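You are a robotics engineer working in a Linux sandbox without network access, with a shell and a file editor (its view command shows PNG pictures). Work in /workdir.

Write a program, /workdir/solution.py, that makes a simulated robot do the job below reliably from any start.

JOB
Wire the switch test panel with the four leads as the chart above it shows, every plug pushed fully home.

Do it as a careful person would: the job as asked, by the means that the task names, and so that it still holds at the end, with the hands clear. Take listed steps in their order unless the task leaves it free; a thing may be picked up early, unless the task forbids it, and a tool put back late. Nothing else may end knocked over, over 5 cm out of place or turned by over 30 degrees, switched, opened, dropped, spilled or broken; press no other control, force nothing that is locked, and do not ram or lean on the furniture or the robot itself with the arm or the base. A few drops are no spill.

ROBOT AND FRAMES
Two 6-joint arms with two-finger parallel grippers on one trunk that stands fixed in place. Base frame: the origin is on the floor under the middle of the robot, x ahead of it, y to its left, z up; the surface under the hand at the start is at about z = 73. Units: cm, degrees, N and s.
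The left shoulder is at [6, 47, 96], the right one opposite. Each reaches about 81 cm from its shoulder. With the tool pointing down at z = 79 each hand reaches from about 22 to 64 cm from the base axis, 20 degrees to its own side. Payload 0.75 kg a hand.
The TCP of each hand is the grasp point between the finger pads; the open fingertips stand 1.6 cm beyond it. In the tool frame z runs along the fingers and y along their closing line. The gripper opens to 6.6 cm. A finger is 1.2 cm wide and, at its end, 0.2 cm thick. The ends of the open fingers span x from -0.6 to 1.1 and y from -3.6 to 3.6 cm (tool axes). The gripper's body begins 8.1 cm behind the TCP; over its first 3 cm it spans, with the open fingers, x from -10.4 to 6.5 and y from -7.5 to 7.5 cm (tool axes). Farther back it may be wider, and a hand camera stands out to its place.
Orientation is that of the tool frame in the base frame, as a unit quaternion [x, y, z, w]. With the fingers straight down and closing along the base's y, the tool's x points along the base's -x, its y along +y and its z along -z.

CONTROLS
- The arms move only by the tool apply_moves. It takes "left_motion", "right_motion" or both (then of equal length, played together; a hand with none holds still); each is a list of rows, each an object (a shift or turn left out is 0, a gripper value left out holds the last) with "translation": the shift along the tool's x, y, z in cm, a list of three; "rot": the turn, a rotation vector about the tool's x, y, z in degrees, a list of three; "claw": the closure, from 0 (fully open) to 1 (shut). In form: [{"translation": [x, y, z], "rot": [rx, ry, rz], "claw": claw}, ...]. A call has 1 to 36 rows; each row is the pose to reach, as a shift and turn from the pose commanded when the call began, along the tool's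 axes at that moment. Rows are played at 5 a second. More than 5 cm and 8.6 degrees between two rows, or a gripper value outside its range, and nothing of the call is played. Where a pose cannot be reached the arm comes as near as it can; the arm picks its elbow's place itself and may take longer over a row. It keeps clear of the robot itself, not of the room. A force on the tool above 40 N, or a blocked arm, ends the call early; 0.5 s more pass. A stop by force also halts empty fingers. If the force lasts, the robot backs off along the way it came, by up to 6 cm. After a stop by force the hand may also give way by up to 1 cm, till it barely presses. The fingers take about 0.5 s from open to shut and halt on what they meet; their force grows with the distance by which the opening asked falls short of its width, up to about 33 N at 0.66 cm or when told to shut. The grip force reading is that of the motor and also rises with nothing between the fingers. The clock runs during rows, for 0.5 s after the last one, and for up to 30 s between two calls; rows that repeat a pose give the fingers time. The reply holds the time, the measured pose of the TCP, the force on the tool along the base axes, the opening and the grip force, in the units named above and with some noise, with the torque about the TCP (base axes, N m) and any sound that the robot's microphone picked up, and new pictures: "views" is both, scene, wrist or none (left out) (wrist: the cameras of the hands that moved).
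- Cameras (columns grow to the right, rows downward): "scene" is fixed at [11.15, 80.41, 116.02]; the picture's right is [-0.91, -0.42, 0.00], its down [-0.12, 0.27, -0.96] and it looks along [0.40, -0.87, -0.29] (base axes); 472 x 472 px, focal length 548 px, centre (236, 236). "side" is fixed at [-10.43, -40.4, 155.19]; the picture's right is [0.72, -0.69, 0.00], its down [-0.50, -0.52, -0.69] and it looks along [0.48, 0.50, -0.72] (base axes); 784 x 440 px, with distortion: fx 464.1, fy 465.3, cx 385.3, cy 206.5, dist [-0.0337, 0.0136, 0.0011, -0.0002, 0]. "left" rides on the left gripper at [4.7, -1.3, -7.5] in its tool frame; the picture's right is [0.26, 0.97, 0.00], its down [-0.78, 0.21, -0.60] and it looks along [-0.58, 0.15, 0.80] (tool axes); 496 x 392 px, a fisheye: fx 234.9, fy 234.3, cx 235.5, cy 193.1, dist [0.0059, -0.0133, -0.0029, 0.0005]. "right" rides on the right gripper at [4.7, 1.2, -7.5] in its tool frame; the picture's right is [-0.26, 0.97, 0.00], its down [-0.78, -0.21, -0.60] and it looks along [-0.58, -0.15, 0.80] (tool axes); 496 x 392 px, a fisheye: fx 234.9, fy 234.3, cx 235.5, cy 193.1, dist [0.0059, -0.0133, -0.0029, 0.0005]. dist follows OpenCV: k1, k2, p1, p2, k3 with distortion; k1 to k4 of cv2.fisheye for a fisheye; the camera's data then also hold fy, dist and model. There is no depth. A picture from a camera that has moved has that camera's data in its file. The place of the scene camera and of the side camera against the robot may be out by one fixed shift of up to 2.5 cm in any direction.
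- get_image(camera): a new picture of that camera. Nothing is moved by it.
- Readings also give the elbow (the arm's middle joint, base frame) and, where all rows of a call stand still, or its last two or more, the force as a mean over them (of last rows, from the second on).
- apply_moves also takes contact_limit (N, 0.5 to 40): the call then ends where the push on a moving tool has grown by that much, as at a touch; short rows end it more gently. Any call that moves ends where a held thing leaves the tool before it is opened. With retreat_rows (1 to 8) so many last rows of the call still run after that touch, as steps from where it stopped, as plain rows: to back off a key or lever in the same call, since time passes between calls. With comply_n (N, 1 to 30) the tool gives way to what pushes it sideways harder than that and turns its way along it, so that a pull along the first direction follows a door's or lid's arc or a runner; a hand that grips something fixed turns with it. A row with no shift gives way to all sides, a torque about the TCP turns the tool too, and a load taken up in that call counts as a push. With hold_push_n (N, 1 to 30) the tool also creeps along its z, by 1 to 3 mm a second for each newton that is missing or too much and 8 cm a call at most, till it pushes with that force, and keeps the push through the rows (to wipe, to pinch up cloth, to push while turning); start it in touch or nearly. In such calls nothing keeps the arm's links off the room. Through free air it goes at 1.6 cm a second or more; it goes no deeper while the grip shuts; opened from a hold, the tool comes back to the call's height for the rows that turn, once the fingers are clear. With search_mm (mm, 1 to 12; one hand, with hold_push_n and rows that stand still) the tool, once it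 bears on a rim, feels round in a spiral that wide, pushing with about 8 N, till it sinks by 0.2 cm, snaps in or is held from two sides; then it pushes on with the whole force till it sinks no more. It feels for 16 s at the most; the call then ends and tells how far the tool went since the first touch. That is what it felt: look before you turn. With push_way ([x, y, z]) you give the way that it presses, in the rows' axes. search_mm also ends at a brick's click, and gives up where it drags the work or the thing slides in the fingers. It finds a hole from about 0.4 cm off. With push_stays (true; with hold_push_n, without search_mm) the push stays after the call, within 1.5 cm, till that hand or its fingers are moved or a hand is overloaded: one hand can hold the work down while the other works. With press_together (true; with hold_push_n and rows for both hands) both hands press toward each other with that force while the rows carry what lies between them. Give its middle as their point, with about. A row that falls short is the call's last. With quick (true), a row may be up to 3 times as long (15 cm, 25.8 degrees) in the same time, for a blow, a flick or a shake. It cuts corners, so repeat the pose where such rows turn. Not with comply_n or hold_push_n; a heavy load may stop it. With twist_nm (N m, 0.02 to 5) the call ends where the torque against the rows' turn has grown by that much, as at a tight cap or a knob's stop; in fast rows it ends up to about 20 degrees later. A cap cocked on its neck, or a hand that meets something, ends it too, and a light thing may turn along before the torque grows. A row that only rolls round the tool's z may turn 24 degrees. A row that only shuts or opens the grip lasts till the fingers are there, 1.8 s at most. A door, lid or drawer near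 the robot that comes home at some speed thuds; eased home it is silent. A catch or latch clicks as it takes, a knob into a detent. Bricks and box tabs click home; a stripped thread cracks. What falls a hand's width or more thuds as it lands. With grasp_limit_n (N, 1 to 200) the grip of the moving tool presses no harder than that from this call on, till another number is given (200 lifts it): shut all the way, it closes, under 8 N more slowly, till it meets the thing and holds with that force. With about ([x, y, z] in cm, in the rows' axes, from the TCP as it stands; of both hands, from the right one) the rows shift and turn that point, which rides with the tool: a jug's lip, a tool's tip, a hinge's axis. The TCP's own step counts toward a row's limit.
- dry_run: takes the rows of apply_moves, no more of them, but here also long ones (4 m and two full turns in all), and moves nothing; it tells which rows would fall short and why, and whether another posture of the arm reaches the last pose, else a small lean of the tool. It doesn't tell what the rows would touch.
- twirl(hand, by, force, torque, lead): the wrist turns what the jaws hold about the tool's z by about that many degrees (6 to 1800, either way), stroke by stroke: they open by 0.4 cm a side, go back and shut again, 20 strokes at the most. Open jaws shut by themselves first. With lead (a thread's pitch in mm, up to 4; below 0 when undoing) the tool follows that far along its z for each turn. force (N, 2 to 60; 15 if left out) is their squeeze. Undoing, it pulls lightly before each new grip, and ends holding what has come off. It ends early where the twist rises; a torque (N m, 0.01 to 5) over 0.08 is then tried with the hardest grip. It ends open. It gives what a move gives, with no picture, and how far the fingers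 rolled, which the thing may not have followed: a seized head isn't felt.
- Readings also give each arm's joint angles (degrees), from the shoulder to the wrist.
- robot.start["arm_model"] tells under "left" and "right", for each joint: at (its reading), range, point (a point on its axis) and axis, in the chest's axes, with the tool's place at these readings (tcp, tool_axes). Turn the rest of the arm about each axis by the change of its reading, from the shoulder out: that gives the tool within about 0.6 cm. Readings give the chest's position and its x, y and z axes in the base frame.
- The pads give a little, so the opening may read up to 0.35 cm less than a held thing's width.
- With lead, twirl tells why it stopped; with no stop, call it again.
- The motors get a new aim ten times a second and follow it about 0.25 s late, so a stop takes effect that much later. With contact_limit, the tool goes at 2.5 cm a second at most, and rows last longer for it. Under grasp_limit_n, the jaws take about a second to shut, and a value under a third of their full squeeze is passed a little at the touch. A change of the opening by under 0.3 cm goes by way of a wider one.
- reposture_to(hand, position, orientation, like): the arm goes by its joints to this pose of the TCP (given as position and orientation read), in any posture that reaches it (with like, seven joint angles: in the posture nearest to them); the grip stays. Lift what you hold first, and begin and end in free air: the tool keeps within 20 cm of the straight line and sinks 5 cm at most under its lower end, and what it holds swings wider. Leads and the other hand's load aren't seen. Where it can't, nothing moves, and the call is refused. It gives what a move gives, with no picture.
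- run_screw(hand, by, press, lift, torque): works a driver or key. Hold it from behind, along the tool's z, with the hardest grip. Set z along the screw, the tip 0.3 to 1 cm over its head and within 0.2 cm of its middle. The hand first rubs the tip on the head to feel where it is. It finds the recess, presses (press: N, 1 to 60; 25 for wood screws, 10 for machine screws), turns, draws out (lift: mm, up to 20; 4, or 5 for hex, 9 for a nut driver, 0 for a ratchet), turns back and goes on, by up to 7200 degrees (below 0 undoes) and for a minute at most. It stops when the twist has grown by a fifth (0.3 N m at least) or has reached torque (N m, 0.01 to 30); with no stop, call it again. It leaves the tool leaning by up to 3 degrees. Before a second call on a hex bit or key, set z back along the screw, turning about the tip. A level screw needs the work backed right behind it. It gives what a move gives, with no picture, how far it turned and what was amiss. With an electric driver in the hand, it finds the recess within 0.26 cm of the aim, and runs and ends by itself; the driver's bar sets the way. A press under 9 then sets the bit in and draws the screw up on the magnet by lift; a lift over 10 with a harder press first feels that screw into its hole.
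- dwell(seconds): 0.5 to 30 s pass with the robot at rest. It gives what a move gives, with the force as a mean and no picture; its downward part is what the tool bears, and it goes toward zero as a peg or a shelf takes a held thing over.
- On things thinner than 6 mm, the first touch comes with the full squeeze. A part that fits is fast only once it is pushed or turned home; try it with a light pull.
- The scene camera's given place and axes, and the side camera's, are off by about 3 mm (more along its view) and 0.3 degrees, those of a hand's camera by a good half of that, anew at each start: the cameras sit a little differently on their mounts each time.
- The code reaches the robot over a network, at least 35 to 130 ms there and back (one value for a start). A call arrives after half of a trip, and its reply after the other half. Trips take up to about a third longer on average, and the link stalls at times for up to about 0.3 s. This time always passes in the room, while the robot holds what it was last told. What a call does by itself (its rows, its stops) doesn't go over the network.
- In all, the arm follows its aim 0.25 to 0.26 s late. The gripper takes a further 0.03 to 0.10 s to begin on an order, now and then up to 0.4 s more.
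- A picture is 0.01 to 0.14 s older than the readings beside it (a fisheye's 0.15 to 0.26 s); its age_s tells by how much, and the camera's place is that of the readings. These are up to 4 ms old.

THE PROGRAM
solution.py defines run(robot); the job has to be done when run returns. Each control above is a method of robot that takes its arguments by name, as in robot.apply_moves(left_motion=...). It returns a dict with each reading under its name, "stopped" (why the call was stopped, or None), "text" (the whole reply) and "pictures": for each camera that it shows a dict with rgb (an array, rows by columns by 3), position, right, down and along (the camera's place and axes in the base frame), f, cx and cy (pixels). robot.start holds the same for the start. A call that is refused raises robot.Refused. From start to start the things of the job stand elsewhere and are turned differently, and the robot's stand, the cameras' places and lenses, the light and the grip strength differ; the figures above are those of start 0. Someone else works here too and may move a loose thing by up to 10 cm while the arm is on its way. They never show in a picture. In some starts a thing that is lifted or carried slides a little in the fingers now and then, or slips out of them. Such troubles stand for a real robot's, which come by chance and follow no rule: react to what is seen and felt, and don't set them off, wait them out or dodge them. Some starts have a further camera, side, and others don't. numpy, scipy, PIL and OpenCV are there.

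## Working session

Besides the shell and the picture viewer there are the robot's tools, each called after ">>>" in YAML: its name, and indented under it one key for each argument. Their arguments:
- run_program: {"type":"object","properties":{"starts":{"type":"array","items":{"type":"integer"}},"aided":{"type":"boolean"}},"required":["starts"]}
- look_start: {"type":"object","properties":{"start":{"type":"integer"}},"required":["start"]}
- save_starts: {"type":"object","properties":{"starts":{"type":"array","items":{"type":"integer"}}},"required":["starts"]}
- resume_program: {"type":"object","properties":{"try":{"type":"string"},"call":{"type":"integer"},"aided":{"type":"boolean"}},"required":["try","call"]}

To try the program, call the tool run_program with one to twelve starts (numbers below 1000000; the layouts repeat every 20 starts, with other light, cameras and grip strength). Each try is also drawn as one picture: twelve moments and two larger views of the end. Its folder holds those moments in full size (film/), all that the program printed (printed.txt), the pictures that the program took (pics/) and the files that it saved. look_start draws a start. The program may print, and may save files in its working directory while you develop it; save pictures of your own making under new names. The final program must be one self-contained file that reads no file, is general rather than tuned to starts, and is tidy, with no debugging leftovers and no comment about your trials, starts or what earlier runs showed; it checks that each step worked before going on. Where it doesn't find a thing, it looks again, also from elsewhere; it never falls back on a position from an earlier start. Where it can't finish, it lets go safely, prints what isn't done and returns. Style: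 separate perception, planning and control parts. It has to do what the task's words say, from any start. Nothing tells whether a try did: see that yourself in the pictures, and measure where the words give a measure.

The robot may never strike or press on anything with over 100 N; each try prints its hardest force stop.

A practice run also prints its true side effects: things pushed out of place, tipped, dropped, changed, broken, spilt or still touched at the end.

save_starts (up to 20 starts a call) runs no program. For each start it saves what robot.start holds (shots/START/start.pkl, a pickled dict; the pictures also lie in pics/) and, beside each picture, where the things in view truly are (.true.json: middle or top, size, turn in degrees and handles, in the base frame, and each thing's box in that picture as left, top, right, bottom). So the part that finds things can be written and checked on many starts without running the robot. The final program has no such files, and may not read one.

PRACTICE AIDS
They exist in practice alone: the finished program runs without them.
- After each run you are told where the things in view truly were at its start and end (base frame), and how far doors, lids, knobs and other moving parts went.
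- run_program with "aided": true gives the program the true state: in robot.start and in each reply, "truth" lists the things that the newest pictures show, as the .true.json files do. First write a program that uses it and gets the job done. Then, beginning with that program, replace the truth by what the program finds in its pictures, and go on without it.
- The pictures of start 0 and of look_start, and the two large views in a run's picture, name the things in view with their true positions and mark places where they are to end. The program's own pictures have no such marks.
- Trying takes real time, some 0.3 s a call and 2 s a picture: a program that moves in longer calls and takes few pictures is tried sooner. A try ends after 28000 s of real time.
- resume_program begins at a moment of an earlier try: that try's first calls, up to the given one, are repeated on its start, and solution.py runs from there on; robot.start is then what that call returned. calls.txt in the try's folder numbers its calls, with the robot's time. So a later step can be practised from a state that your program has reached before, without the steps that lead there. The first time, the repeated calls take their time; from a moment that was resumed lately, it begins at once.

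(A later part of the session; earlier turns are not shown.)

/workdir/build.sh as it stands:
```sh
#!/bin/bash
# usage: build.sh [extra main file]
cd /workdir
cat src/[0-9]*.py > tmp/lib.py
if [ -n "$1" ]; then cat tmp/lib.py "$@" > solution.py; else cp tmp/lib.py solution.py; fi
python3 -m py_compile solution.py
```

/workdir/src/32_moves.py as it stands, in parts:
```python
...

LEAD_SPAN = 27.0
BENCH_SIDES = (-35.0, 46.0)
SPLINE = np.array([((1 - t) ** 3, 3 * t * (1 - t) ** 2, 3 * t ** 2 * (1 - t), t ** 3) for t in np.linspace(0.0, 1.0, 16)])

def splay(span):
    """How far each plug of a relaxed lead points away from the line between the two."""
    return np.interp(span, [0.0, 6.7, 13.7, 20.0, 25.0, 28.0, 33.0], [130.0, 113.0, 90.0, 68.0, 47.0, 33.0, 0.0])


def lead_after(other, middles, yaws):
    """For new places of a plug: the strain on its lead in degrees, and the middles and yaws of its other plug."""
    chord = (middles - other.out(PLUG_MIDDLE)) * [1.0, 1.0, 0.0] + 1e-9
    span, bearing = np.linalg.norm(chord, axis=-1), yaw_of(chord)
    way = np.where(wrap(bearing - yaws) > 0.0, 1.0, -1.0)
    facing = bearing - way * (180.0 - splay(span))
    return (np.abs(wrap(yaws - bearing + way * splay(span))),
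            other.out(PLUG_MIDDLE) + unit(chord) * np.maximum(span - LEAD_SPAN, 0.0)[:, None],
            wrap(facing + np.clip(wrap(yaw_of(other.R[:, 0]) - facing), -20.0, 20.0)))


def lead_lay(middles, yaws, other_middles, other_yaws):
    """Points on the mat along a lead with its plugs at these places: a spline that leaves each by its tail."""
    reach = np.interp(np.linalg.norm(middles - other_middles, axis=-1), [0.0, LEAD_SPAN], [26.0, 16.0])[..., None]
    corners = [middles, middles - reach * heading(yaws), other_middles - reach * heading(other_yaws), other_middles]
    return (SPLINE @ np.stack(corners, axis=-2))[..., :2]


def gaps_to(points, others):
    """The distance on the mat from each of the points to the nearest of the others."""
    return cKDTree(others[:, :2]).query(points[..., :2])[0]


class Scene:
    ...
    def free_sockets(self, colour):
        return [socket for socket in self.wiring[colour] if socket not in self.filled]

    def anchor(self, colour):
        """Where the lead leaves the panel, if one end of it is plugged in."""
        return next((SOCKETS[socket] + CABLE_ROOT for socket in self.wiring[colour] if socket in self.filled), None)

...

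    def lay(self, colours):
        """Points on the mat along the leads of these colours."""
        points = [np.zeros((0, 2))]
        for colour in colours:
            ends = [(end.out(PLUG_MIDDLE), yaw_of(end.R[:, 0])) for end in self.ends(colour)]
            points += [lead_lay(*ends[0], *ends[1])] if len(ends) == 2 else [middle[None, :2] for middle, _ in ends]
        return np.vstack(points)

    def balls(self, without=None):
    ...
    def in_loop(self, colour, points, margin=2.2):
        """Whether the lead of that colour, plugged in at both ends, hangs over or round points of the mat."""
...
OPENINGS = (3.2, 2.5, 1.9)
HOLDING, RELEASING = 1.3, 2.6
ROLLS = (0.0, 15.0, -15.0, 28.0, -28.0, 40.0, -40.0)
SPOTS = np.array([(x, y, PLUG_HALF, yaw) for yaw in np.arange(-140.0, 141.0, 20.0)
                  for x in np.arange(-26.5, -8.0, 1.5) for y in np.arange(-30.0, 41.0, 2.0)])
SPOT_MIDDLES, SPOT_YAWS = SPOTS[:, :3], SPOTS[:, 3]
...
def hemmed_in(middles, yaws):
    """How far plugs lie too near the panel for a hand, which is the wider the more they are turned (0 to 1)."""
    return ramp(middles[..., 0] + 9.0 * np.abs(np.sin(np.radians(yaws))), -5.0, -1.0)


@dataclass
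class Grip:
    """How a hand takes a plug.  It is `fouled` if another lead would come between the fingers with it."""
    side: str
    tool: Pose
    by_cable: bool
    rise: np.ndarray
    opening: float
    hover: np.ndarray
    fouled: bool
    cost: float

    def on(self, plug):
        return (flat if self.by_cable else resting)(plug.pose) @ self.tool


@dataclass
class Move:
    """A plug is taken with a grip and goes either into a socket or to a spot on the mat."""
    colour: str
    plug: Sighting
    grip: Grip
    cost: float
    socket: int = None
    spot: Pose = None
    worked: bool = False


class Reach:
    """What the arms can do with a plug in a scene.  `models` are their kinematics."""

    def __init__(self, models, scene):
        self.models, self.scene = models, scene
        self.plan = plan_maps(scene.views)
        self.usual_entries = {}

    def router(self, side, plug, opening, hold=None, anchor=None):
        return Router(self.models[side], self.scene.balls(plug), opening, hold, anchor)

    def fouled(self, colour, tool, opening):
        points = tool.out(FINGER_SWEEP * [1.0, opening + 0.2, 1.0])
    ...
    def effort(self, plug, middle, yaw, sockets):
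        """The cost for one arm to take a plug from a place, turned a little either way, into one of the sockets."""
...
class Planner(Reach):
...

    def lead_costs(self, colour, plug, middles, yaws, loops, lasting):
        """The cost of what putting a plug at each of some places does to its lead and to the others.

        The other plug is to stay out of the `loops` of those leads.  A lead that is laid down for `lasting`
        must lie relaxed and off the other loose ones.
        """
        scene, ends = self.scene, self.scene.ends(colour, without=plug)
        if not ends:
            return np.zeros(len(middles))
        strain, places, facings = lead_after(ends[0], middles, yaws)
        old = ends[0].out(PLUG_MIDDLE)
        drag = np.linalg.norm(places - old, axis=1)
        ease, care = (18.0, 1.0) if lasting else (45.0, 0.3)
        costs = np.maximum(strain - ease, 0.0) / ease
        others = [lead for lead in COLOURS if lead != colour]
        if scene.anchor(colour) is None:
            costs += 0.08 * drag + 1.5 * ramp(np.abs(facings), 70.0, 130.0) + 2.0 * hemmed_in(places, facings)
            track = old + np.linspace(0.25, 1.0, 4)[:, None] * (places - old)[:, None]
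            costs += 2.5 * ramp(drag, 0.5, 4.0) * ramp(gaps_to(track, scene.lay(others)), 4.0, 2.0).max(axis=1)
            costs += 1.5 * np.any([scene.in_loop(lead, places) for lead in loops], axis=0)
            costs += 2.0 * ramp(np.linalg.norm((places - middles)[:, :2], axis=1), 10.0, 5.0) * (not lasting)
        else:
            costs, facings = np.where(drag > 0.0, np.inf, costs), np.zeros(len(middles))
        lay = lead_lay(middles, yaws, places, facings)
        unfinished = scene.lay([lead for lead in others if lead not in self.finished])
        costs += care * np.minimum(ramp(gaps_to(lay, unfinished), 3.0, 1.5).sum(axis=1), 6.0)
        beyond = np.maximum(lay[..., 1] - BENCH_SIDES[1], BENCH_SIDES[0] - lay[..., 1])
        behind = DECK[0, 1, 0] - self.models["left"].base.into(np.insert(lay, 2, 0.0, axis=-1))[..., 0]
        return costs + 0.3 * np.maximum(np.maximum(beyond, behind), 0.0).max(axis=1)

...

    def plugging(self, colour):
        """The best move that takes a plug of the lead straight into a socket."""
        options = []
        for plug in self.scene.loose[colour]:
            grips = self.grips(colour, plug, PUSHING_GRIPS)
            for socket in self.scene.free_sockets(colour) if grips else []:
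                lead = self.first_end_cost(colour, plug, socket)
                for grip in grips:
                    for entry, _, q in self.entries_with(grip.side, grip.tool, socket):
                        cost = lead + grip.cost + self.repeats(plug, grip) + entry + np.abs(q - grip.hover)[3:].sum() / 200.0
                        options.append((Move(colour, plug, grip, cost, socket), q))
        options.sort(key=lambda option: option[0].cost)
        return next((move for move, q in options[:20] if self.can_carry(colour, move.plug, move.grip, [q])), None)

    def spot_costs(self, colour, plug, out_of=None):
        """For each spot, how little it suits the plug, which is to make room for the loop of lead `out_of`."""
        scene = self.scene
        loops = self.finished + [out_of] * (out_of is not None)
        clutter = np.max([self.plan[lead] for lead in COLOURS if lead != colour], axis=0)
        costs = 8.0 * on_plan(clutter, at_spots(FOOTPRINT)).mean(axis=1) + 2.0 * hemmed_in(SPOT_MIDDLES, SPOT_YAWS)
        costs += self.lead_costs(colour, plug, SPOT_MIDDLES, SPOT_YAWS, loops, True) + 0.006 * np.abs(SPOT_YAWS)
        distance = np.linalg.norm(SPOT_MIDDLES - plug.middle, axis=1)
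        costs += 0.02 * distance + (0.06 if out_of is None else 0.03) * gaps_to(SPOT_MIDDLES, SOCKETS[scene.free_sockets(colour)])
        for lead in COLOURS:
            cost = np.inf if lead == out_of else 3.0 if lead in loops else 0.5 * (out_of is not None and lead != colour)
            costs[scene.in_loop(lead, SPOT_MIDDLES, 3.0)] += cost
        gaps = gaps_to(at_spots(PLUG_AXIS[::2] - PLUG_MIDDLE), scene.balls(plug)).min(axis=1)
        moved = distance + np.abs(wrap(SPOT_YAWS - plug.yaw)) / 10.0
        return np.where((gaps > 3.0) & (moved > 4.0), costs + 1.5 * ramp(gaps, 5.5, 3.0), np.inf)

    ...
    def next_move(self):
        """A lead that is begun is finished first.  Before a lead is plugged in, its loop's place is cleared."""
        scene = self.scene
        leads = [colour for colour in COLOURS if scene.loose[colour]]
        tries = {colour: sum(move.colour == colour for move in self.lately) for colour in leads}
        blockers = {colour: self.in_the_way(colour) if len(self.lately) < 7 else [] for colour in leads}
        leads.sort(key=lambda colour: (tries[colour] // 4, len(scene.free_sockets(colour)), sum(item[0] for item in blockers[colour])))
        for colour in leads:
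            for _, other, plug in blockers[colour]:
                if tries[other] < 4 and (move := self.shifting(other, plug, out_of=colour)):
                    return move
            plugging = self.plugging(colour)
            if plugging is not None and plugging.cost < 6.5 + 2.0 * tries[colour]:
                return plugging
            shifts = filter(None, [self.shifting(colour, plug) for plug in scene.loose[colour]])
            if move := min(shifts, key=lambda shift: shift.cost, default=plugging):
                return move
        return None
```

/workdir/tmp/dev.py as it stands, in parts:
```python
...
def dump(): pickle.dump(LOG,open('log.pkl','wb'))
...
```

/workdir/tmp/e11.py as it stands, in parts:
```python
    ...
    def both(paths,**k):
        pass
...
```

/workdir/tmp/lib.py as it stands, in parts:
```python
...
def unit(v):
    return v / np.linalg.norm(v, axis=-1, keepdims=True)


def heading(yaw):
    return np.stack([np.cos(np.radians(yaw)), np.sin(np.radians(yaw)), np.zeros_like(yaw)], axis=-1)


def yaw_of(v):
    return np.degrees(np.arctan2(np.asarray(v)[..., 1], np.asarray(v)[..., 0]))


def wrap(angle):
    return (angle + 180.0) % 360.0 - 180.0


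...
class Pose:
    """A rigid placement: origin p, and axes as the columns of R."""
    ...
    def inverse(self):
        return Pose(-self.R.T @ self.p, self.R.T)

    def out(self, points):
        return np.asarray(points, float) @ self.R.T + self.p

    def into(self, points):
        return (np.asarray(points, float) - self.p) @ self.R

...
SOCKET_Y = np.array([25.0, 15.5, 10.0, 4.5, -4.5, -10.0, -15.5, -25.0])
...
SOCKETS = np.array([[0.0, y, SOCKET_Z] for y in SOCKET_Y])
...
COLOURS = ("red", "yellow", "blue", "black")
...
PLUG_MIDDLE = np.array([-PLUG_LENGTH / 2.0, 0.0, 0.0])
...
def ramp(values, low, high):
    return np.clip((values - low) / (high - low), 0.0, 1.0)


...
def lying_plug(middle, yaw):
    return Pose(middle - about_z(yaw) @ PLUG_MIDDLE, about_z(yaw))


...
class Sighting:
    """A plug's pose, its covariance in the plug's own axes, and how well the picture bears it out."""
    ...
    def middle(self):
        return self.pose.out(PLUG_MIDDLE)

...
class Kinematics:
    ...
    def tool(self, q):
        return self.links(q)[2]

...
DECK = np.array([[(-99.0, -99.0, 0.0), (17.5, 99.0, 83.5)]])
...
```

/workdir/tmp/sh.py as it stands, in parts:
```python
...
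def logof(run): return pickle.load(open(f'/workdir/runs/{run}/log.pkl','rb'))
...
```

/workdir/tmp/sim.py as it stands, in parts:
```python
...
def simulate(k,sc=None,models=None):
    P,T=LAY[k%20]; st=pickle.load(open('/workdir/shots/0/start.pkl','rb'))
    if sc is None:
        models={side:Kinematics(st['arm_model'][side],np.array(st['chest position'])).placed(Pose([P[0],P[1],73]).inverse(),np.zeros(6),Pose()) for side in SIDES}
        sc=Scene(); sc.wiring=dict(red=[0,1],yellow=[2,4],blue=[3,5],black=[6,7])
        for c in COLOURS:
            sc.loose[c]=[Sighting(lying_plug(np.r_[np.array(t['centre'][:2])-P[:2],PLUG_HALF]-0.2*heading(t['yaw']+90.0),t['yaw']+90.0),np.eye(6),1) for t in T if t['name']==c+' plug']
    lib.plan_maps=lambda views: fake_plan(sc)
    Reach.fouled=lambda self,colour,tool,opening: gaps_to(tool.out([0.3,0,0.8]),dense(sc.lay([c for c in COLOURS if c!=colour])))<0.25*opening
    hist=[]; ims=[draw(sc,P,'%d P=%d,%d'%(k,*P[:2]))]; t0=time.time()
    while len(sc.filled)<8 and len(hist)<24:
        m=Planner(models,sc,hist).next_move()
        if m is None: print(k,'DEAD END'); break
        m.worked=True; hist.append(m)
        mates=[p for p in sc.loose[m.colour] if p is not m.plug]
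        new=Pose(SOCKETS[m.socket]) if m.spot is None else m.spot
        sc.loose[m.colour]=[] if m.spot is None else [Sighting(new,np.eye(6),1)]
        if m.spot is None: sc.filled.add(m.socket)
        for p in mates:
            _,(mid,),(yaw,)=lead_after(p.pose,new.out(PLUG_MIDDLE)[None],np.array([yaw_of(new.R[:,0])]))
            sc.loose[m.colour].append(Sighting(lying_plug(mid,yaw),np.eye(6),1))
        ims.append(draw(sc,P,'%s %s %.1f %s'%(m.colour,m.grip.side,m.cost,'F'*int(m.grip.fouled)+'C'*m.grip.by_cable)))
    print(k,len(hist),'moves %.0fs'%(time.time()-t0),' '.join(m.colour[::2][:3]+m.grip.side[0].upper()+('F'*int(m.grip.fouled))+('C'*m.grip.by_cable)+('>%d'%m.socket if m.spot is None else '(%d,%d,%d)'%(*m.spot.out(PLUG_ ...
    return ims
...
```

```bash
cd /workdir && rm -rf tmp/src_v4 && cp -r src tmp/src_v4 && python3 - <<'EOF'
import re
p='src/32_moves.py'; s=open(p).read()
a=s.index('def lead_after('); b=s.index('def gaps_to(')
s=s[:a]+'''@dataclass
class Lay:
    """A lead as the middles and yaws of its two plugs.  Each of these may be an array, for many lays at once."""
    middle: np.ndarray
    yaw: np.ndarray
    mate_middle: np.ndarray
    mate_yaw: np.ndarray

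    @staticmethod
    def between(plug, mate):
        return Lay(plug.out([PLUG_MIDDLE]), yaw_of([plug.R[:, 0]]), mate.out([PLUG_MIDDLE]), yaw_of([mate.R[:, 0]]))

    def reversed(self):
        return Lay(self.mate_middle, self.mate_yaw, self.middle, self.yaw)

    def chord(self):
        return (self.middle - self.mate_middle) * [1.0, 1.0, 0.0] + 1e-9

    def span(self):
        return np.linalg.norm(self.chord(), axis=-1)

    def splays(self):
        """How far the plug and its mate point away from the line through both."""
        bearing = yaw_of(self.chord())
        return wrap(self.yaw - bearing), wrap(self.mate_yaw - bearing - 180.0)

    def strain(self):
        """By how many degrees the plug is turned from where the cable would have it."""
        return np.abs(np.abs(self.splays()[0]) - easy_splay(self.span()))

    def moved(self, middle, yaw, anchored):
        """The lay once the plug is at another place.  A loose mate turns after it, and is dragged if need be."""
        lay = Lay(*(np.array(part) for pair in (np.broadcast_arrays(middle, self.mate_middle), np.broadcast_arrays(yaw, self.mate_yaw))
                    for part in pair))
        lay = Lay(lay.middle, lay.mate_middle, lay.yaw, lay.mate_yaw)
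        if not anchored:
            facing = yaw_of(lay.chord()) + np.where(lay.splays()[0] < 0.0, -1.0, 1.0) * (180.0 - easy_splay(lay.span()))
            lay.mate_yaw = wrap(facing + np.clip(wrap(lay.mate_yaw - facing), -20.0, 20.0))
            lay.mate_middle = lay.mate_middle + unit(lay.chord()) * np.maximum(lay.span() - LEAD_SPAN, 0.0)[:, None]
        return lay

    def twists(self, after):
        """Whether the cable gets a twist on the way to the lay `after`, as when the plugs change sides."""
        turned = wrap(after.yaw - self.yaw) - wrap(after.mate_yaw - self.mate_yaw)
        return np.abs(np.subtract(*after.splays()) - np.subtract(*self.splays()) - turned) > 180.0

    def cable(self):
        """Points on the mat along the lead: a spline that leaves each plug by its tail."""
        reach = np.interp(self.span(), [0.0, LEAD_SPAN], [26.0, 16.0])[:, None]
        corners = [self.middle, self.middle - reach * heading(self.yaw), self.mate_middle - reach * heading(self.mate_yaw), self.mate_middle]
        return (SPLINE @ np.stack(corners, axis=-2))[..., :2]


'''+s[b:]
s=s.replace('''        lay = Lay(*(np.array(part) for pair in (np.broadcast_arrays(middle, self.mate_middle), np.broadcast_arrays(yaw, self.mate_yaw))
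                    for part in pair))
        lay = Lay(lay.middle, lay.mate_middle, lay.yaw, lay.mate_yaw)
''','''        (middle, mate_middle), (yaw, mate_yaw) = np.broadcast_arrays(middle, self.mate_middle), np.broadcast_arrays(yaw, self.mate_yaw)
        lay = Lay(middle, yaw, mate_middle, mate_yaw)
''')
s=s.replace('def splay(span):','def easy_splay(span):')
s=s.replace('''    def lay(self, colours):
        """Points on the mat along the leads of these colours."""
        points = [np.zeros((0, 2))]
        for colour in colours:
            ends = [(end.out(PLUG_MIDDLE), yaw_of(end.R[:, 0])) for end in self.ends(colour)]
            points += [lead_lay(*ends[0], *ends[1])] if len(ends) == 2 else [middle[None, :2] for middle, _ in ends]
        return np.vstack(points)
''','''    def cables(self, colours):
        """Points on the mat along the leads of these colours."""
        points = [np.zeros((0, 2))]
        for ends in map(self.ends, colours):
            points += [Lay.between(*ends).cable()[0]] if len(ends) == 2 else [end.out([PLUG_MIDDLE])[:, :2] for end in ends]
        return np.vstack(points)
''')
a=s.index('    def lead_costs('); b=s.index('    def plugging(')
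s=s[:a]+'''    def lead_costs(self, colour, before, after, loops, lasting):
        """The cost of what moving a plug does to its lead and to the others.

        The mate is to stay out of the `loops` of those leads.  A lead that is laid down for `lasting` must lie
        relaxed and off the other loose ones.
        """
        scene, others = self.scene, [lead for lead in COLOURS if lead != colour]
        ease, care = (18.0, 1.0) if lasting else (45.0, 0.3)
        costs = np.maximum(after.strain() - ease, 0.0) / ease + TWIST_COST * before.twists(after)
        if scene.anchor(colour) is None:
            pull = after.mate_middle - before.mate_middle
            drag = np.linalg.norm(pull, axis=1)
            track = before.mate_middle + np.linspace(0.25, 1.0, 4)[:, None, None] * pull
            costs += 0.08 * drag + 2.5 * ramp(drag, 0.5, 4.0) * ramp(gaps_to(track, scene.cables(others)), 4.0, 2.0).max(axis=0)
            costs += 1.5 * ramp(np.abs(after.mate_yaw), 70.0, 130.0) + 2.0 * hemmed_in(after.mate_middle, after.mate_yaw)
            for lead in loops:
                caught = scene.in_loop(lead, track).any(axis=0)
                costs += caught * (1.5 + 4.0 * (lead in self.finished) * ramp(drag, 0.0, 2.0))
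            costs += 2.0 * ramp(after.span(), 10.0, 5.0) * (not lasting)
        else:
            costs[after.span() > LEAD_SPAN] = np.inf
        cable = after.cable()
        unfinished = scene.cables([lead for lead in others if lead not in self.finished])
        costs += care * np.minimum(ramp(gaps_to(cable, unfinished), 3.0, 1.5).sum(axis=1), 6.0)
        beyond = np.maximum(cable[..., 1] - BENCH_SIDES[1], BENCH_SIDES[0] - cable[..., 1])
        behind = DECK[0, 1, 0] - self.models["left"].base.into(np.insert(cable, 2, 0.0, axis=-1))[..., 0]
        return costs + 0.3 * np.maximum(np.maximum(beyond, behind), 0.0).max(axis=1)

    def first_end(self, colour, lay, socket):
        """The lay of a loose lead once its plug is in that socket, and the cost of this for the lead."""
        after = lay.moved(SOCKETS[[socket]] + PLUG_MIDDLE, 0.0, False)
        last = after.reversed().moved(SOCKETS[[sum(self.scene.wiring[colour]) - socket]] + PLUG_MIDDLE, 0.0, True)
        return after, self.lead_costs(colour, lay, after, self.finished, False) + TWIST_COST * after.reversed().twists(last)

    def first_end_cost(self, colour, plug, socket):
        """What it costs the other end of a loose lead if this plug goes into that socket."""
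        mate = next((other for other in self.scene.loose[colour] if other is not plug), None)
        if mate is None:
            return 0.0
        after, cost = self.first_end(colour, Lay.between(plug.pose, mate.pose), socket)
        return cost[0] + 0.5 * self.effort(mate, after.mate_middle[0], after.mate_yaw[0], [sum(self.scene.wiring[colour]) - socket])

    def spot_costs_for_lead(self, colour, plug, loops):
        """For each spot, the cost for the lead of laying this plug there, and some of that of the next move."""
        ends, anchored = self.scene.ends(colour, without=plug), self.scene.anchor(colour) is not None
        if not ends:
            return 0.0
        before = Lay.between(plug.pose, ends[0])
        after = before.moved(SPOT_MIDDLES, SPOT_YAWS, anchored)
        costs = self.lead_costs(colour, before, after, loops, True)
        if not anchored:
            costs += 0.5 * np.min([self.first_end(colour, lay, socket)[1] for lay in (after, after.reversed())
                                   for socket in self.scene.wiring[colour]], axis=0)
        return costs

'''+s[b:]
s=s.replace("costs += self.lead_costs(colour, plug, SPOT_MIDDLES, SPOT_YAWS, loops, True) + 0.006","costs += self.spot_costs_for_lead(colour, plug, loops) + 0.006")
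s=s.replace("LEAD_SPAN = 27.0\n","LEAD_SPAN = 27.0\n")
s=s.replace("HOLDING, RELEASING = 1.3, 2.6\n","HOLDING, RELEASING = 1.3, 2.6\nTWIST_COST = 5.0\n")
open(p,'w').write(s)

p='tmp/sim.py'; s=open(p).read()
s=s.replace('sc.lay(','sc.cables(')
s=s.replace('''        for p in mates:
            _,(mid,),(yaw,)=lead_after(p.pose,new.out(PLUG_MIDDLE)[None],np.array([yaw_of(new.R[:,0])]))
            sc.loose[m.colour].append(Sighting(lying_plug(mid,yaw),np.eye(6),1))
''','''        before=Lay.between(m.plug.pose,other); after=before.moved(new.out([PLUG_MIDDLE]),yaw_of([new.R[:,0]]),not mates)
        m.flags='T'*int(before.twists(after)[0]); drag=np.linalg.norm(after.mate_middle-before.mate_middle)
        if drag>1: m.flags+='d%d'%drag
        if mates and any(sc.in_loop(c,after.mate_middle)[0] for c in COLOURS if not sc.free_sockets(c)): m.flags+='L'
        if m.spot is not None and gaps_to(after.cable()[0],sc.cables([c for c in COLOURS if c!=m.colour and sc.free_sockets(c)])).min()<1.5: m.flags+='X'
        for p in mates: sc.loose[m.colour].append(Sighting(lying_plug(after.mate_middle[0],after.mate_yaw[0]),np.eye(6),1))
''').replace("        mates=[p for","        other=sc.ends(m.colour,without=m.plug)[0]\n        mates=[p for").replace("+':%.0f'%m.cost for","+':%.0f'%m.cost+m.flags for")
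open(p,'w').write(s)
EOF
./build.sh tmp/hook.py && cd tmp && (python3 sim.py 11,3,4,10 > s1.txt 2>&1 & python3 sim.py 8,0,15,6 > s2.txt 2>&1; wait; cat s1.txt s2.txt)
```

```text
11 17 moves 51s bakL(-16,-6,-20):5 yloL(-8,22,20):3 yloL(-10,28,0):4 yloL>4:10d6 yloL(-10,8,0):5 yloL>2:1 bakL(-20,0,0):3 rdR(-22,8,80):9d2X rdL(-18,18,60):6d7 rdL>1:3 rdL>0:2 bakR(-20,-10,0):3 buR(-14,-22,40):3 buR>3:4d2 buR>5:2 bakR>6:6 bakR>7:1T
3 15 moves 57s yloL(-14,8,-20):4 yloL(-10,28,0):2 rdR(-19,-12,-20):7X rdL>0:8d13 rdLF>1:6 buR(-20,-2,60):4 buR(-14,-12,20):2 bakR(-12,-6,0):8X bakR>7:6d4 bakRC(-13,-2,60):9X bakR>6:2 yloL>2:3 yloL>4:2 buL>3:3 buL>5:3
4 16 moves 51s yloL(-19,26,0):5 yloL(-18,14,0):3 rdR(-13,-4,-20):7 rdL(-18,-2,0):7 rdL>1:8d1 rdL>0:2T bakL(-20,-10,-40):4 buR>3:5 buR>5:2 bakR(-12,-18,-40):3 bakR(-14,-18,-60):3 bakR>6:10 bakR>7:3T yloL(-12,8,0):2 yloL>2:3 yloL>4:4
10 13 moves 37s yloL(-20,6,-60):2 rdL(-19,14,-140):6 rdL>0:4 rdL>1:2 bakL(-14,-12,0):5 buR(-12,-18,-20):4 buL>3:6d2 buL>5:3 bakL(-13,-20,-40):3 bakL>6:4 bakR>7:2 yloL>2:2 yloL>4:2
8 18 moves 53s bakR(-20,0,-40):5 rdR(-19,10,20):8X yloL(-8,20,0):5 yloL(-10,26,0):4 yloL(-8,28,-20):5 yloL>2:12 yloL(-19,18,80):9X yloR>4:2T rdR(-25,-4,-40):7X buR>3:5d4 buR>5:2 bakR(-12,-14,-40):5 rdL(-12,20,20):3 rdL>1:3 rdL>0:2 bakR(-19,-8,20):3 bakR>7:2 bakR>6:1
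0 15 moves 37s bakR(-18,-20,-20):3 bakL(-19,0,20):3 yloL(-8,18,0):3 yloL>4:7d6 yloLC(-13,18,60):8 yloL>2:2 rdL(-13,18,40):6d7 rdL>1:3 rdL>0:3 buR(-10,-30,0):4 buR>3:8d8 buRC(-10,-18,-40):7 buR>5:2 bakR>6:2 bakR>7:2
15 12 moves 28s rdR(-26,-14,-80):9X bakL(-16,4,20):5 bakR>7:6d8 bakR>6:2 rdL(-19,0,-20):6X yloL>4:5d5 yloL>2:2 rdL(-26,0,-80):5 rdL>0:4d8 rdL>1:2 buR>3:6d1 buR>5:3
6 13 moves 32s yloL(-18,14,0):3 rdR(-10,-6,-20):5 rdL>0:7d13 rdLC(-8,14,-20):10 rdL>1:1 buR(-13,-8,20):2 bakR>7:6d9 bakR>6:2 yloL(-8,2,-20):2 yloL>2:2 yloL>4:2 buR>5:3 buR>3:4
```

View /workdir/tmp/sim11.png

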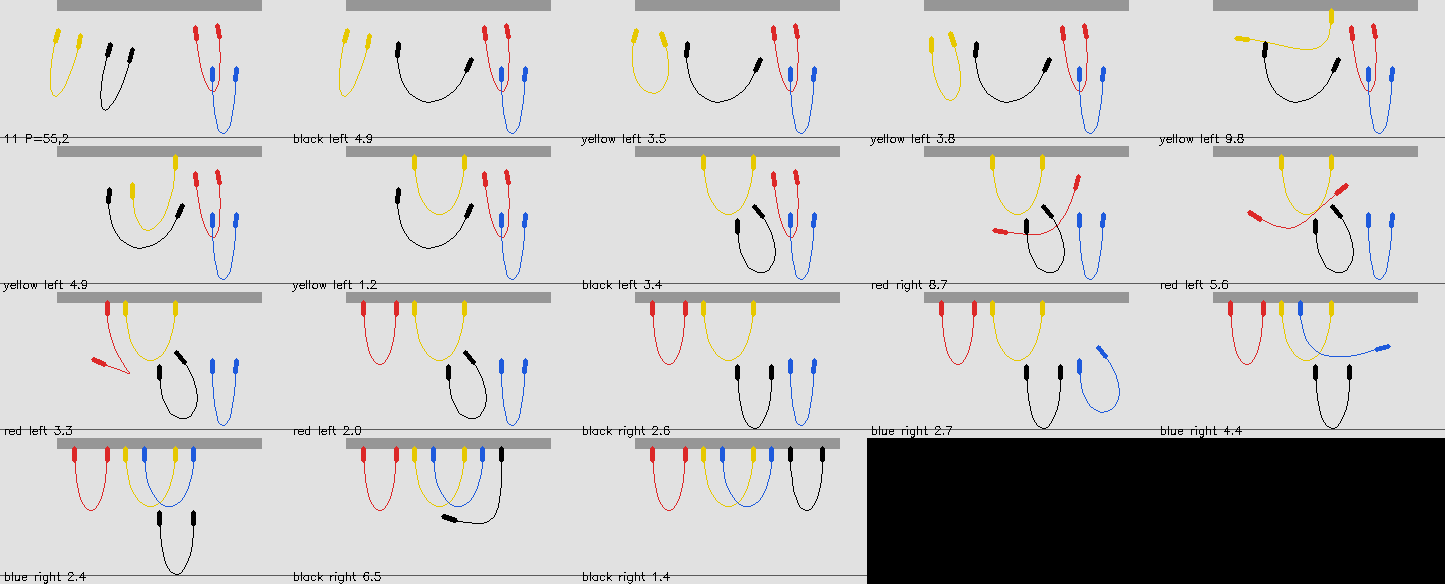

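View /workdir/tmp/sim8.png

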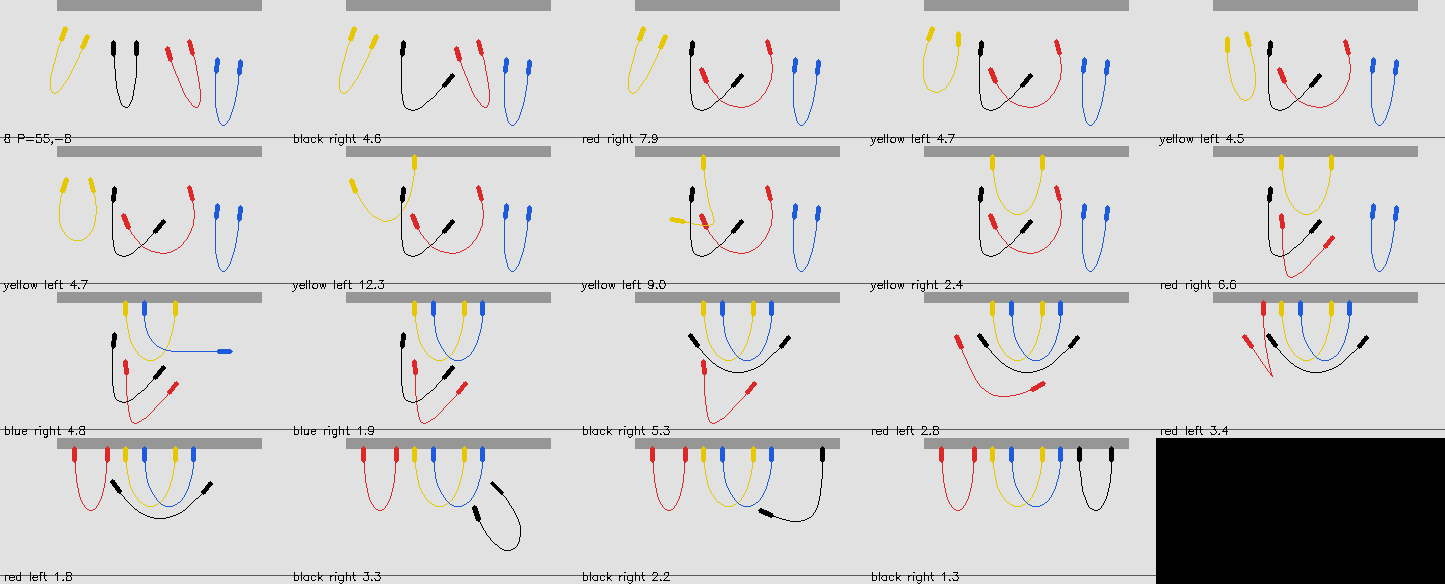

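```bash
cd /workdir && python3 - <<'EOF'
p='src/32_moves.py'; s=open(p).read()
s=s.replace('''    def lead_costs(self, colour, before, after, loops, lasting):
        """The cost of what moving a plug does to its lead and to the others.

        The mate is to stay out of the `loops` of those leads.  A lead that is laid down for `lasting` must lie
        relaxed and off the other loose ones.
        """
        scene, others = self.scene, [lead for lead in COLOURS if lead != colour]
        ease, care = (18.0, 1.0) if lasting else (45.0, 0.3)
        costs''','''    def lead_costs(self, colour, before, after, loops, ease, care):
        """The cost of what moving a plug does to its lead and to the others.

        The mate is to stay out of the `loops` of those leads.  A strain up to `ease` is free, and `care` weighs
        what of the cable comes to lie on other loose ones.
        """
        scene, others = self.scene, [lead for lead in COLOURS if lead != colour]
        costs''')
s=s.replace("costs += 0.08 * drag + 2.5","costs += 0.15 * drag + 2.5")
s=s.replace("            costs += 2.0 * ramp(after.span(), 10.0, 5.0) * (not lasting)\n","")
s=s.replace('''        return after, self.lead_costs(colour, lay, after, self.finished, False) + TWIST_COST * after.reversed().twists(last)
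''','''        cost = self.lead_costs(colour, lay, after, self.finished, 45.0, 0.1) + 2.0 * ramp(after.span(), 10.0, 5.0)
        return after, cost + TWIST_COST * after.reversed().twists(last)
''')
s=s.replace('''    def spot_costs_for_lead(self, colour, plug, loops):
        """For each spot, the cost for the lead of laying this plug there, and some of that of the next move."""
''','''    def spot_costs_for_lead(self, colour, plug, loops, parked):
        """For each spot, the cost for the lead of laying this plug there, and some of that of the moves to come."""
''')
s=s.replace('''        costs = self.lead_costs(colour, before, after, loops, True)
        if not anchored:
            costs += 0.5 * np.min([self.first_end(colour, lay, socket)[1] for lay in (after, after.reversed())
                                   for socket in self.scene.wiring[colour]], axis=0)
        return costs
''','''        goal = SOCKET_Y[self.scene.free_sockets(colour)].mean()
        nearer = sum(np.abs(lay.middle[:, 1] - goal) + np.abs(lay.mate_middle[:, 1] - goal) * sign * sign for lay, sign in ((after, 1),))
        costs = self.lead_costs(colour, before, after, loops, 18.0, 1.0 if parked else 0.25)
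        costs += (0.03 if parked else 0.12) * np.maximum(np.abs([after.middle[:, 1], after.mate_middle[:, 1]] - goal) - 6.0, 0.0).sum(axis=0)
        if not anchored and not parked:
            costs += 0.5 * np.min([self.first_end(colour, lay, socket)[1] for lay in (after, after.reversed())
                                   for socket in self.scene.wiring[colour]], axis=0)
        return costs
''').replace('''        nearer = sum(np.abs(lay.middle[:, 1] - goal) + np.abs(lay.mate_middle[:, 1] - goal) * sign * sign for lay, sign in ((after, 1),))
''','')
s=s.replace("self.spot_costs_for_lead(colour, plug, loops) +","self.spot_costs_for_lead(colour, plug, loops, out_of is not None) +")
s=s.replace("costs += 0.02 * distance + (0.06 if out_of is None else 0.03) * gaps_to(SPOT_MIDDLES, SOCKETS[scene.free_sockets(colour)])","costs += 0.02 * distance")
s=s.replace("plugging.cost < 6.5 + 2.0 * tries[colour]","plugging.cost < 5.5 + 1.0 * tries[colour]")
s=s.replace("tries[colour] // 4,","tries[colour] // 6,")
open(p,'w').write(s)
EOF
./build.sh tmp/hook.py && cd tmp && (python3 sim.py 11,3,4,10 > s1.txt 2>&1 & python3 sim.py 8,0,15,6 > s2.txt 2>&1; wait; cat s1.txt s2.txt)
```

```text
11 15 moves 29s bakL(-16,-6,-20):3 yloL(-19,8,-60):5X yloL>2:4 yloL>4:3 bakL(-20,0,0):2 rdR(-25,14,80):9d9X rdL>0:4 rdL>1:2 bakR(-20,-10,0):2 buR(-13,-20,60):4 buR>3:4 buR>5:2 bakR(-19,-20,0):3 bakR>6:2 bakR>7:2
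3 16 moves 39s buR(-14,-28,0):4 buR(-18,-14,0):2 bakR(-20,-22,-60):9d3X bakR>6:3 bakR>7:2 rdL(-18,10,20):2 yloL(-8,2,-20):4 yloL>2:2 yloL>4:3 rdL(-18,18,40):4 rdL>1:2 rdL>0:2 buR(-13,-8,0):4 buR>5:4 buR(-20,4,80):3 buL>3:3
4 15 moves 38s yloL(-18,14,0):3 yloL(-20,24,0):2 rdR(-22,-10,-20):9 rdL(-25,18,40):7d1X rdL>1:5 rdL>0:3 bakL(-20,-10,-40):2 buR>3:5 buR>5:2 bakL(-22,-4,0):4 yloL(-19,4,0):3 yloL>2:2 yloL>4:3 bakR>7:2d2 bakR>6:2
10 14 moves 27s yloL(-16,12,-20):2 rdL(-20,18,40):6X rdL>1:3 rdL>0:2 bakL(-14,-12,0):3 buR(-13,0,40):4X buR>5:3 buL>3:4 bakL(-20,-8,40):3 yloL(-20,16,40):4 yloL>4:2 yloL>2:2 bakR>7:2 bakR>6:2
8 14 moves 30s rdR(-22,4,0):6 rdR(-25,-4,-40):4 buR>3:5d4 buR>5:2 bakR(-13,-16,-40):6d2 bakR>6:3 bakR>7:2 yloL(-12,8,-20):5 yloL>2:5 yloL(-19,-6,-60):6X yloR>4:2 rdL(-19,22,20):4 rdL>1:2 rdL>0:2
0 13 moves 27s bakR(-19,-16,-20):2 bakL(-19,0,20):2 yloL(-12,6,-40):6 yloL>2:3 yloL>4:2 rdR(-22,16,80):8d7X rdL>1:5 rdL>0:2 buR(-14,-8,40):5 buR>5:4 buR>3:3 bakR>6:2 bakR>7:2
15 15 moves 39s rdR(-26,-14,-80):6X bakL(-22,-4,-20):8 bakR(-13,-24,-60):6d5X bakR>6:4 bakR>7:2 rdL(-20,4,0):4X yloL(-8,2,-20):4 yloL>2:2 yloL>4:3 rdL(-24,14,-140):6 rdL>0:5 rdL>1:2 buR(-20,-2,0):2 buR>5:3 buR>3:4
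6 14 moves 28s yloL(-18,14,0):2 rdL(-20,22,60):9d11X rdL>1:3 rdL>0:2 buR(-10,-10,0):2 bakR(-16,-16,-20):5X buR(-14,-22,0):4X buR>3:4d2 buR>5:2 bakR>6:3 bakR>7:2 yloL(-19,4,-40):4 yloL>2:2 yloL>4:2
```

```bash
cd /workdir/tmp && python3 -c "
import cv2,numpy as np
a=[cv2.imread('sim%d.png'%k) for k in (4,15)]
cv2.imwrite('z.png',np.vstack(a))"
```

```text
(no output)
```

View /workdir/tmp/z.png

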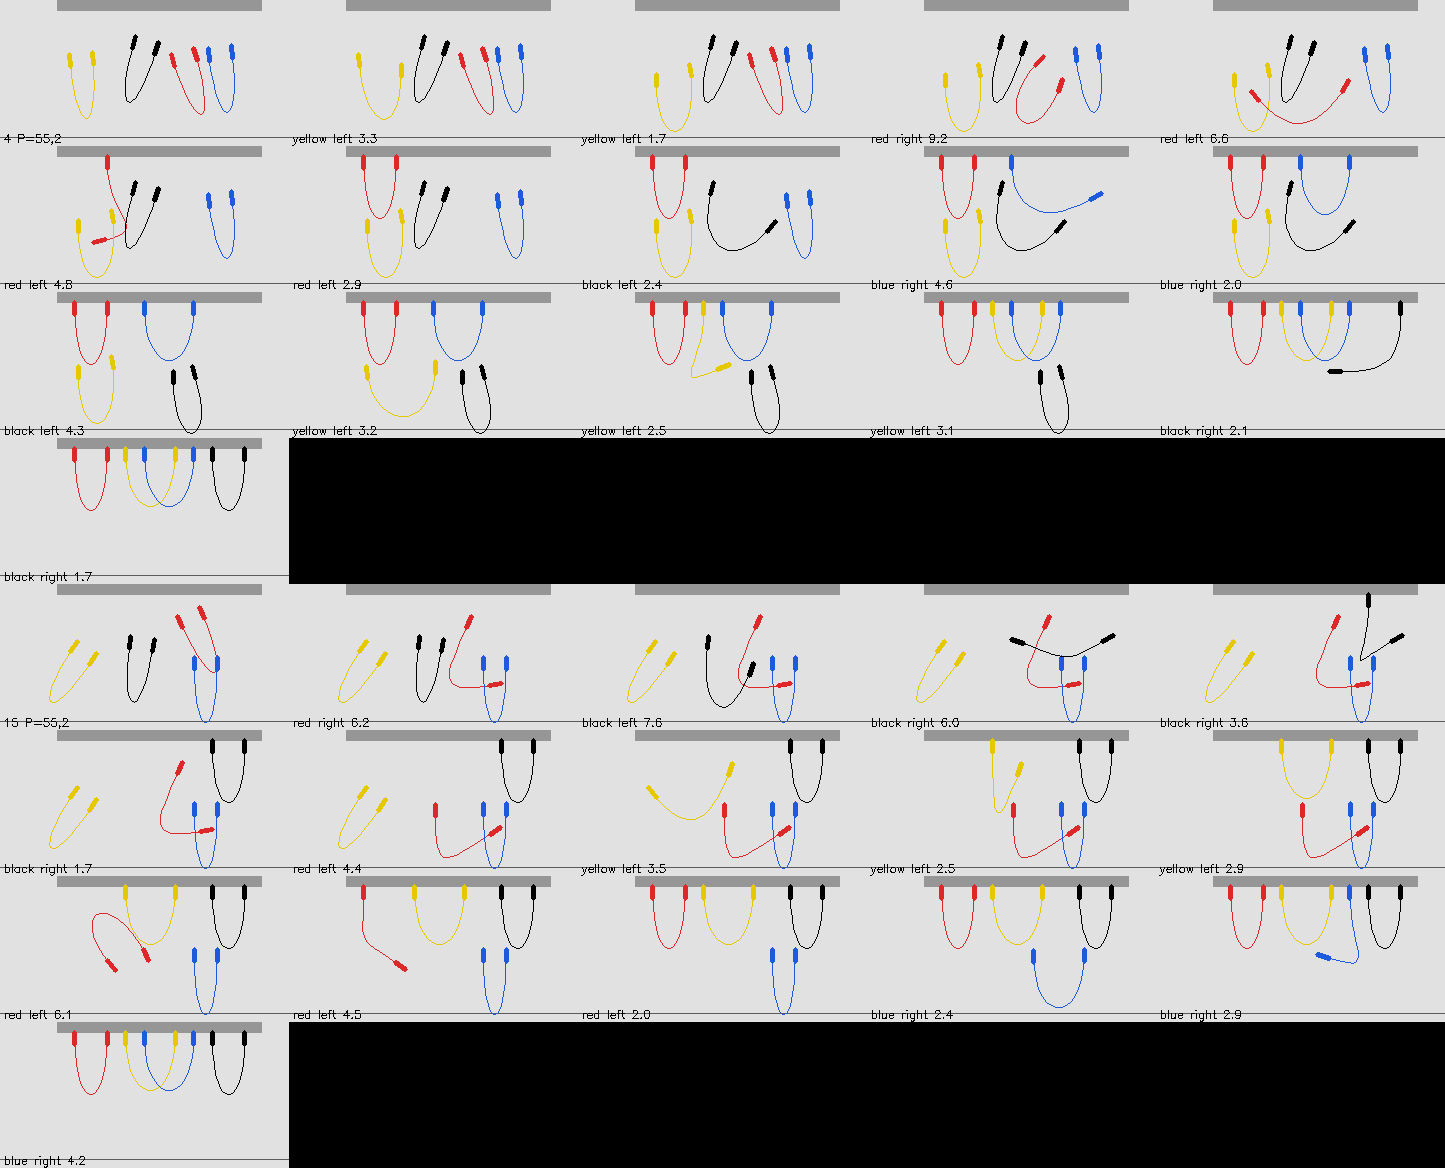

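```bash
cd /workdir && python3 - <<'EOF'
p='src/32_moves.py'; s=open(p).read()
s=s.replace('''            costs += 1.5 * ramp(np.abs(after.mate_yaw), 70.0, 130.0) + 2.0 * hemmed_in(after.mate_middle, after.mate_yaw)
''','''            costs += 3.0 * ramp(np.abs(after.mate_yaw), 70.0, 160.0) + 2.0 * hemmed_in(after.mate_middle, after.mate_yaw)
''')
open(p,'w').write(s)
EOF
./build.sh tmp/hook.py; cd tmp; cat > ih.py <<'EOF'
# cache in-hand pictures with truth
from sh import *
import glob,os
out=[]
for d in sorted(glob.glob('/workdir/runs/01[0-9]_start*')):
    run=os.path.basename(d)
    try: L=logof(run)
    except Exception: continue
    grp=0; last=None
    for e in L:
        if e.get('hold') is None or 'pic' not in e or 'partner' not in e or 'state' not in e or e['w']<0.95: continue
        T=Pose([round(e['state'][0]/5)*5,round((e['state'][1]-2)/5)*5+2,73]); tool=Pose(*e['pose'])@Pose(*e['mount']).inverse(); B=tool@Pose(*e['hold'])
        ts=[t for t in e['truth'] or [] if t['name']==e['colour']+' plug']
        if not ts: continue
        t=min(ts,key=lambda t:np.linalg.norm(T.into(t['centre'])-B.p))
        key=tuple(e['taken'][0].round(4))
        if key!=last: grp+=1; last=key
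        if e['colour']=='black' or grp%3==0:
            out.append(dict(run=run,grp=grp,mid=T.into(t['centre']),tilt=t['tilt'],**{k:e[k] for k in('n','tag','pic','pose','mount','mat','hold','taken','colour','w','partner','filled')}))
pickle.dump(out,open('ih.pkl','wb')); print(len(out),sum(e['colour']=='black' for e in out))
EOF
python3 ih.py; ls -la ih.pkl; grep -n "def mask_" -A14 ../src/20_panel.py
```

```text
312 183
-rw-r--r-- 1 agent agent 182737516 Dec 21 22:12 ih.pkl
16:def mask_own_hand(view, mount, opening, margin=4, fingers=(1.0, -1.0)):
17-    """Mark as not clear what the hand's own fingers and body and the lens's rim hide."""
18-    rows, columns = np.indices(view.tone.shape)
19-    pixels = np.stack([columns, rows], axis=-1)
20-    clear = np.linalg.norm(pixels - np.array(view.tone.shape[::-1]) / 2.0, axis=-1) < LENS_FIELD
21-    clear = (clear & (view.rays(pixels) @ view.pose.R @ mount.R[2] > 0.03)).astype(np.uint8)
22-    for piece, way in itertools.product(FINGER, fingers):
23-        fill_hull(clear, view, (piece + [0.0, opening / 2.0, 0.0]) * [1.0, way, 1.0], mount, 0)
24-    view.clear = cv2.erode(clear, cv2.getStructuringElement(cv2.MORPH_ELLIPSE, (2 * margin + 1,) * 2))
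25-    view.clear = view.clear.astype(np.float32)
26-
27-
28:def mask_balls(view, balls):
29-    """Mark as not clear what balls (x, y, z, radius) hide."""
30-    for (column, row), ball in zip(view.pixels(balls[:, :3]), balls):
31-        radius = 1.2 * view.focal[0] * ball[3] / np.linalg.norm(ball[:3] - view.pose.p)
32-        cv2.circle(view.clear, (round(column), round(row)), round(radius), 0.0, -1)
33-
34-
35:def mask_plug(view, plug):
36-    """Mark as not clear what a plug hides, with a margin."""
37-    for solid in (PLUG_BODY, PLUG_PIN, PLUG_TAIL):
38-        middle = solid.mean(axis=0)
39-        fill_hull(view.clear, view, plug.out(solid + 0.25 * unit(solid - middle)), view.pose, 0.0)
40-
41-
42-def fit_mount(views, mount, opening):
43-    """Shift a hand camera's mount so that the open fingertips fall on their outlines in the pictures."""
44-    share = np.linspace(0.15, 0.85, 8)[:, None]
45-    edge = np.vstack([a + share * (b - a) for a, b in zip(FINGERTIP, FINGERTIP[1:])])
46-    points, normals = [], []
47-    for way in (1.0, -1.0):
48-        points.append((edge + [0.0, opening / 2.0, 0.0]) * [1.0, way, 1.0])
49-        pixels = views[0].pixels(points[-1], mount).reshape(3, -1, 2)
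```

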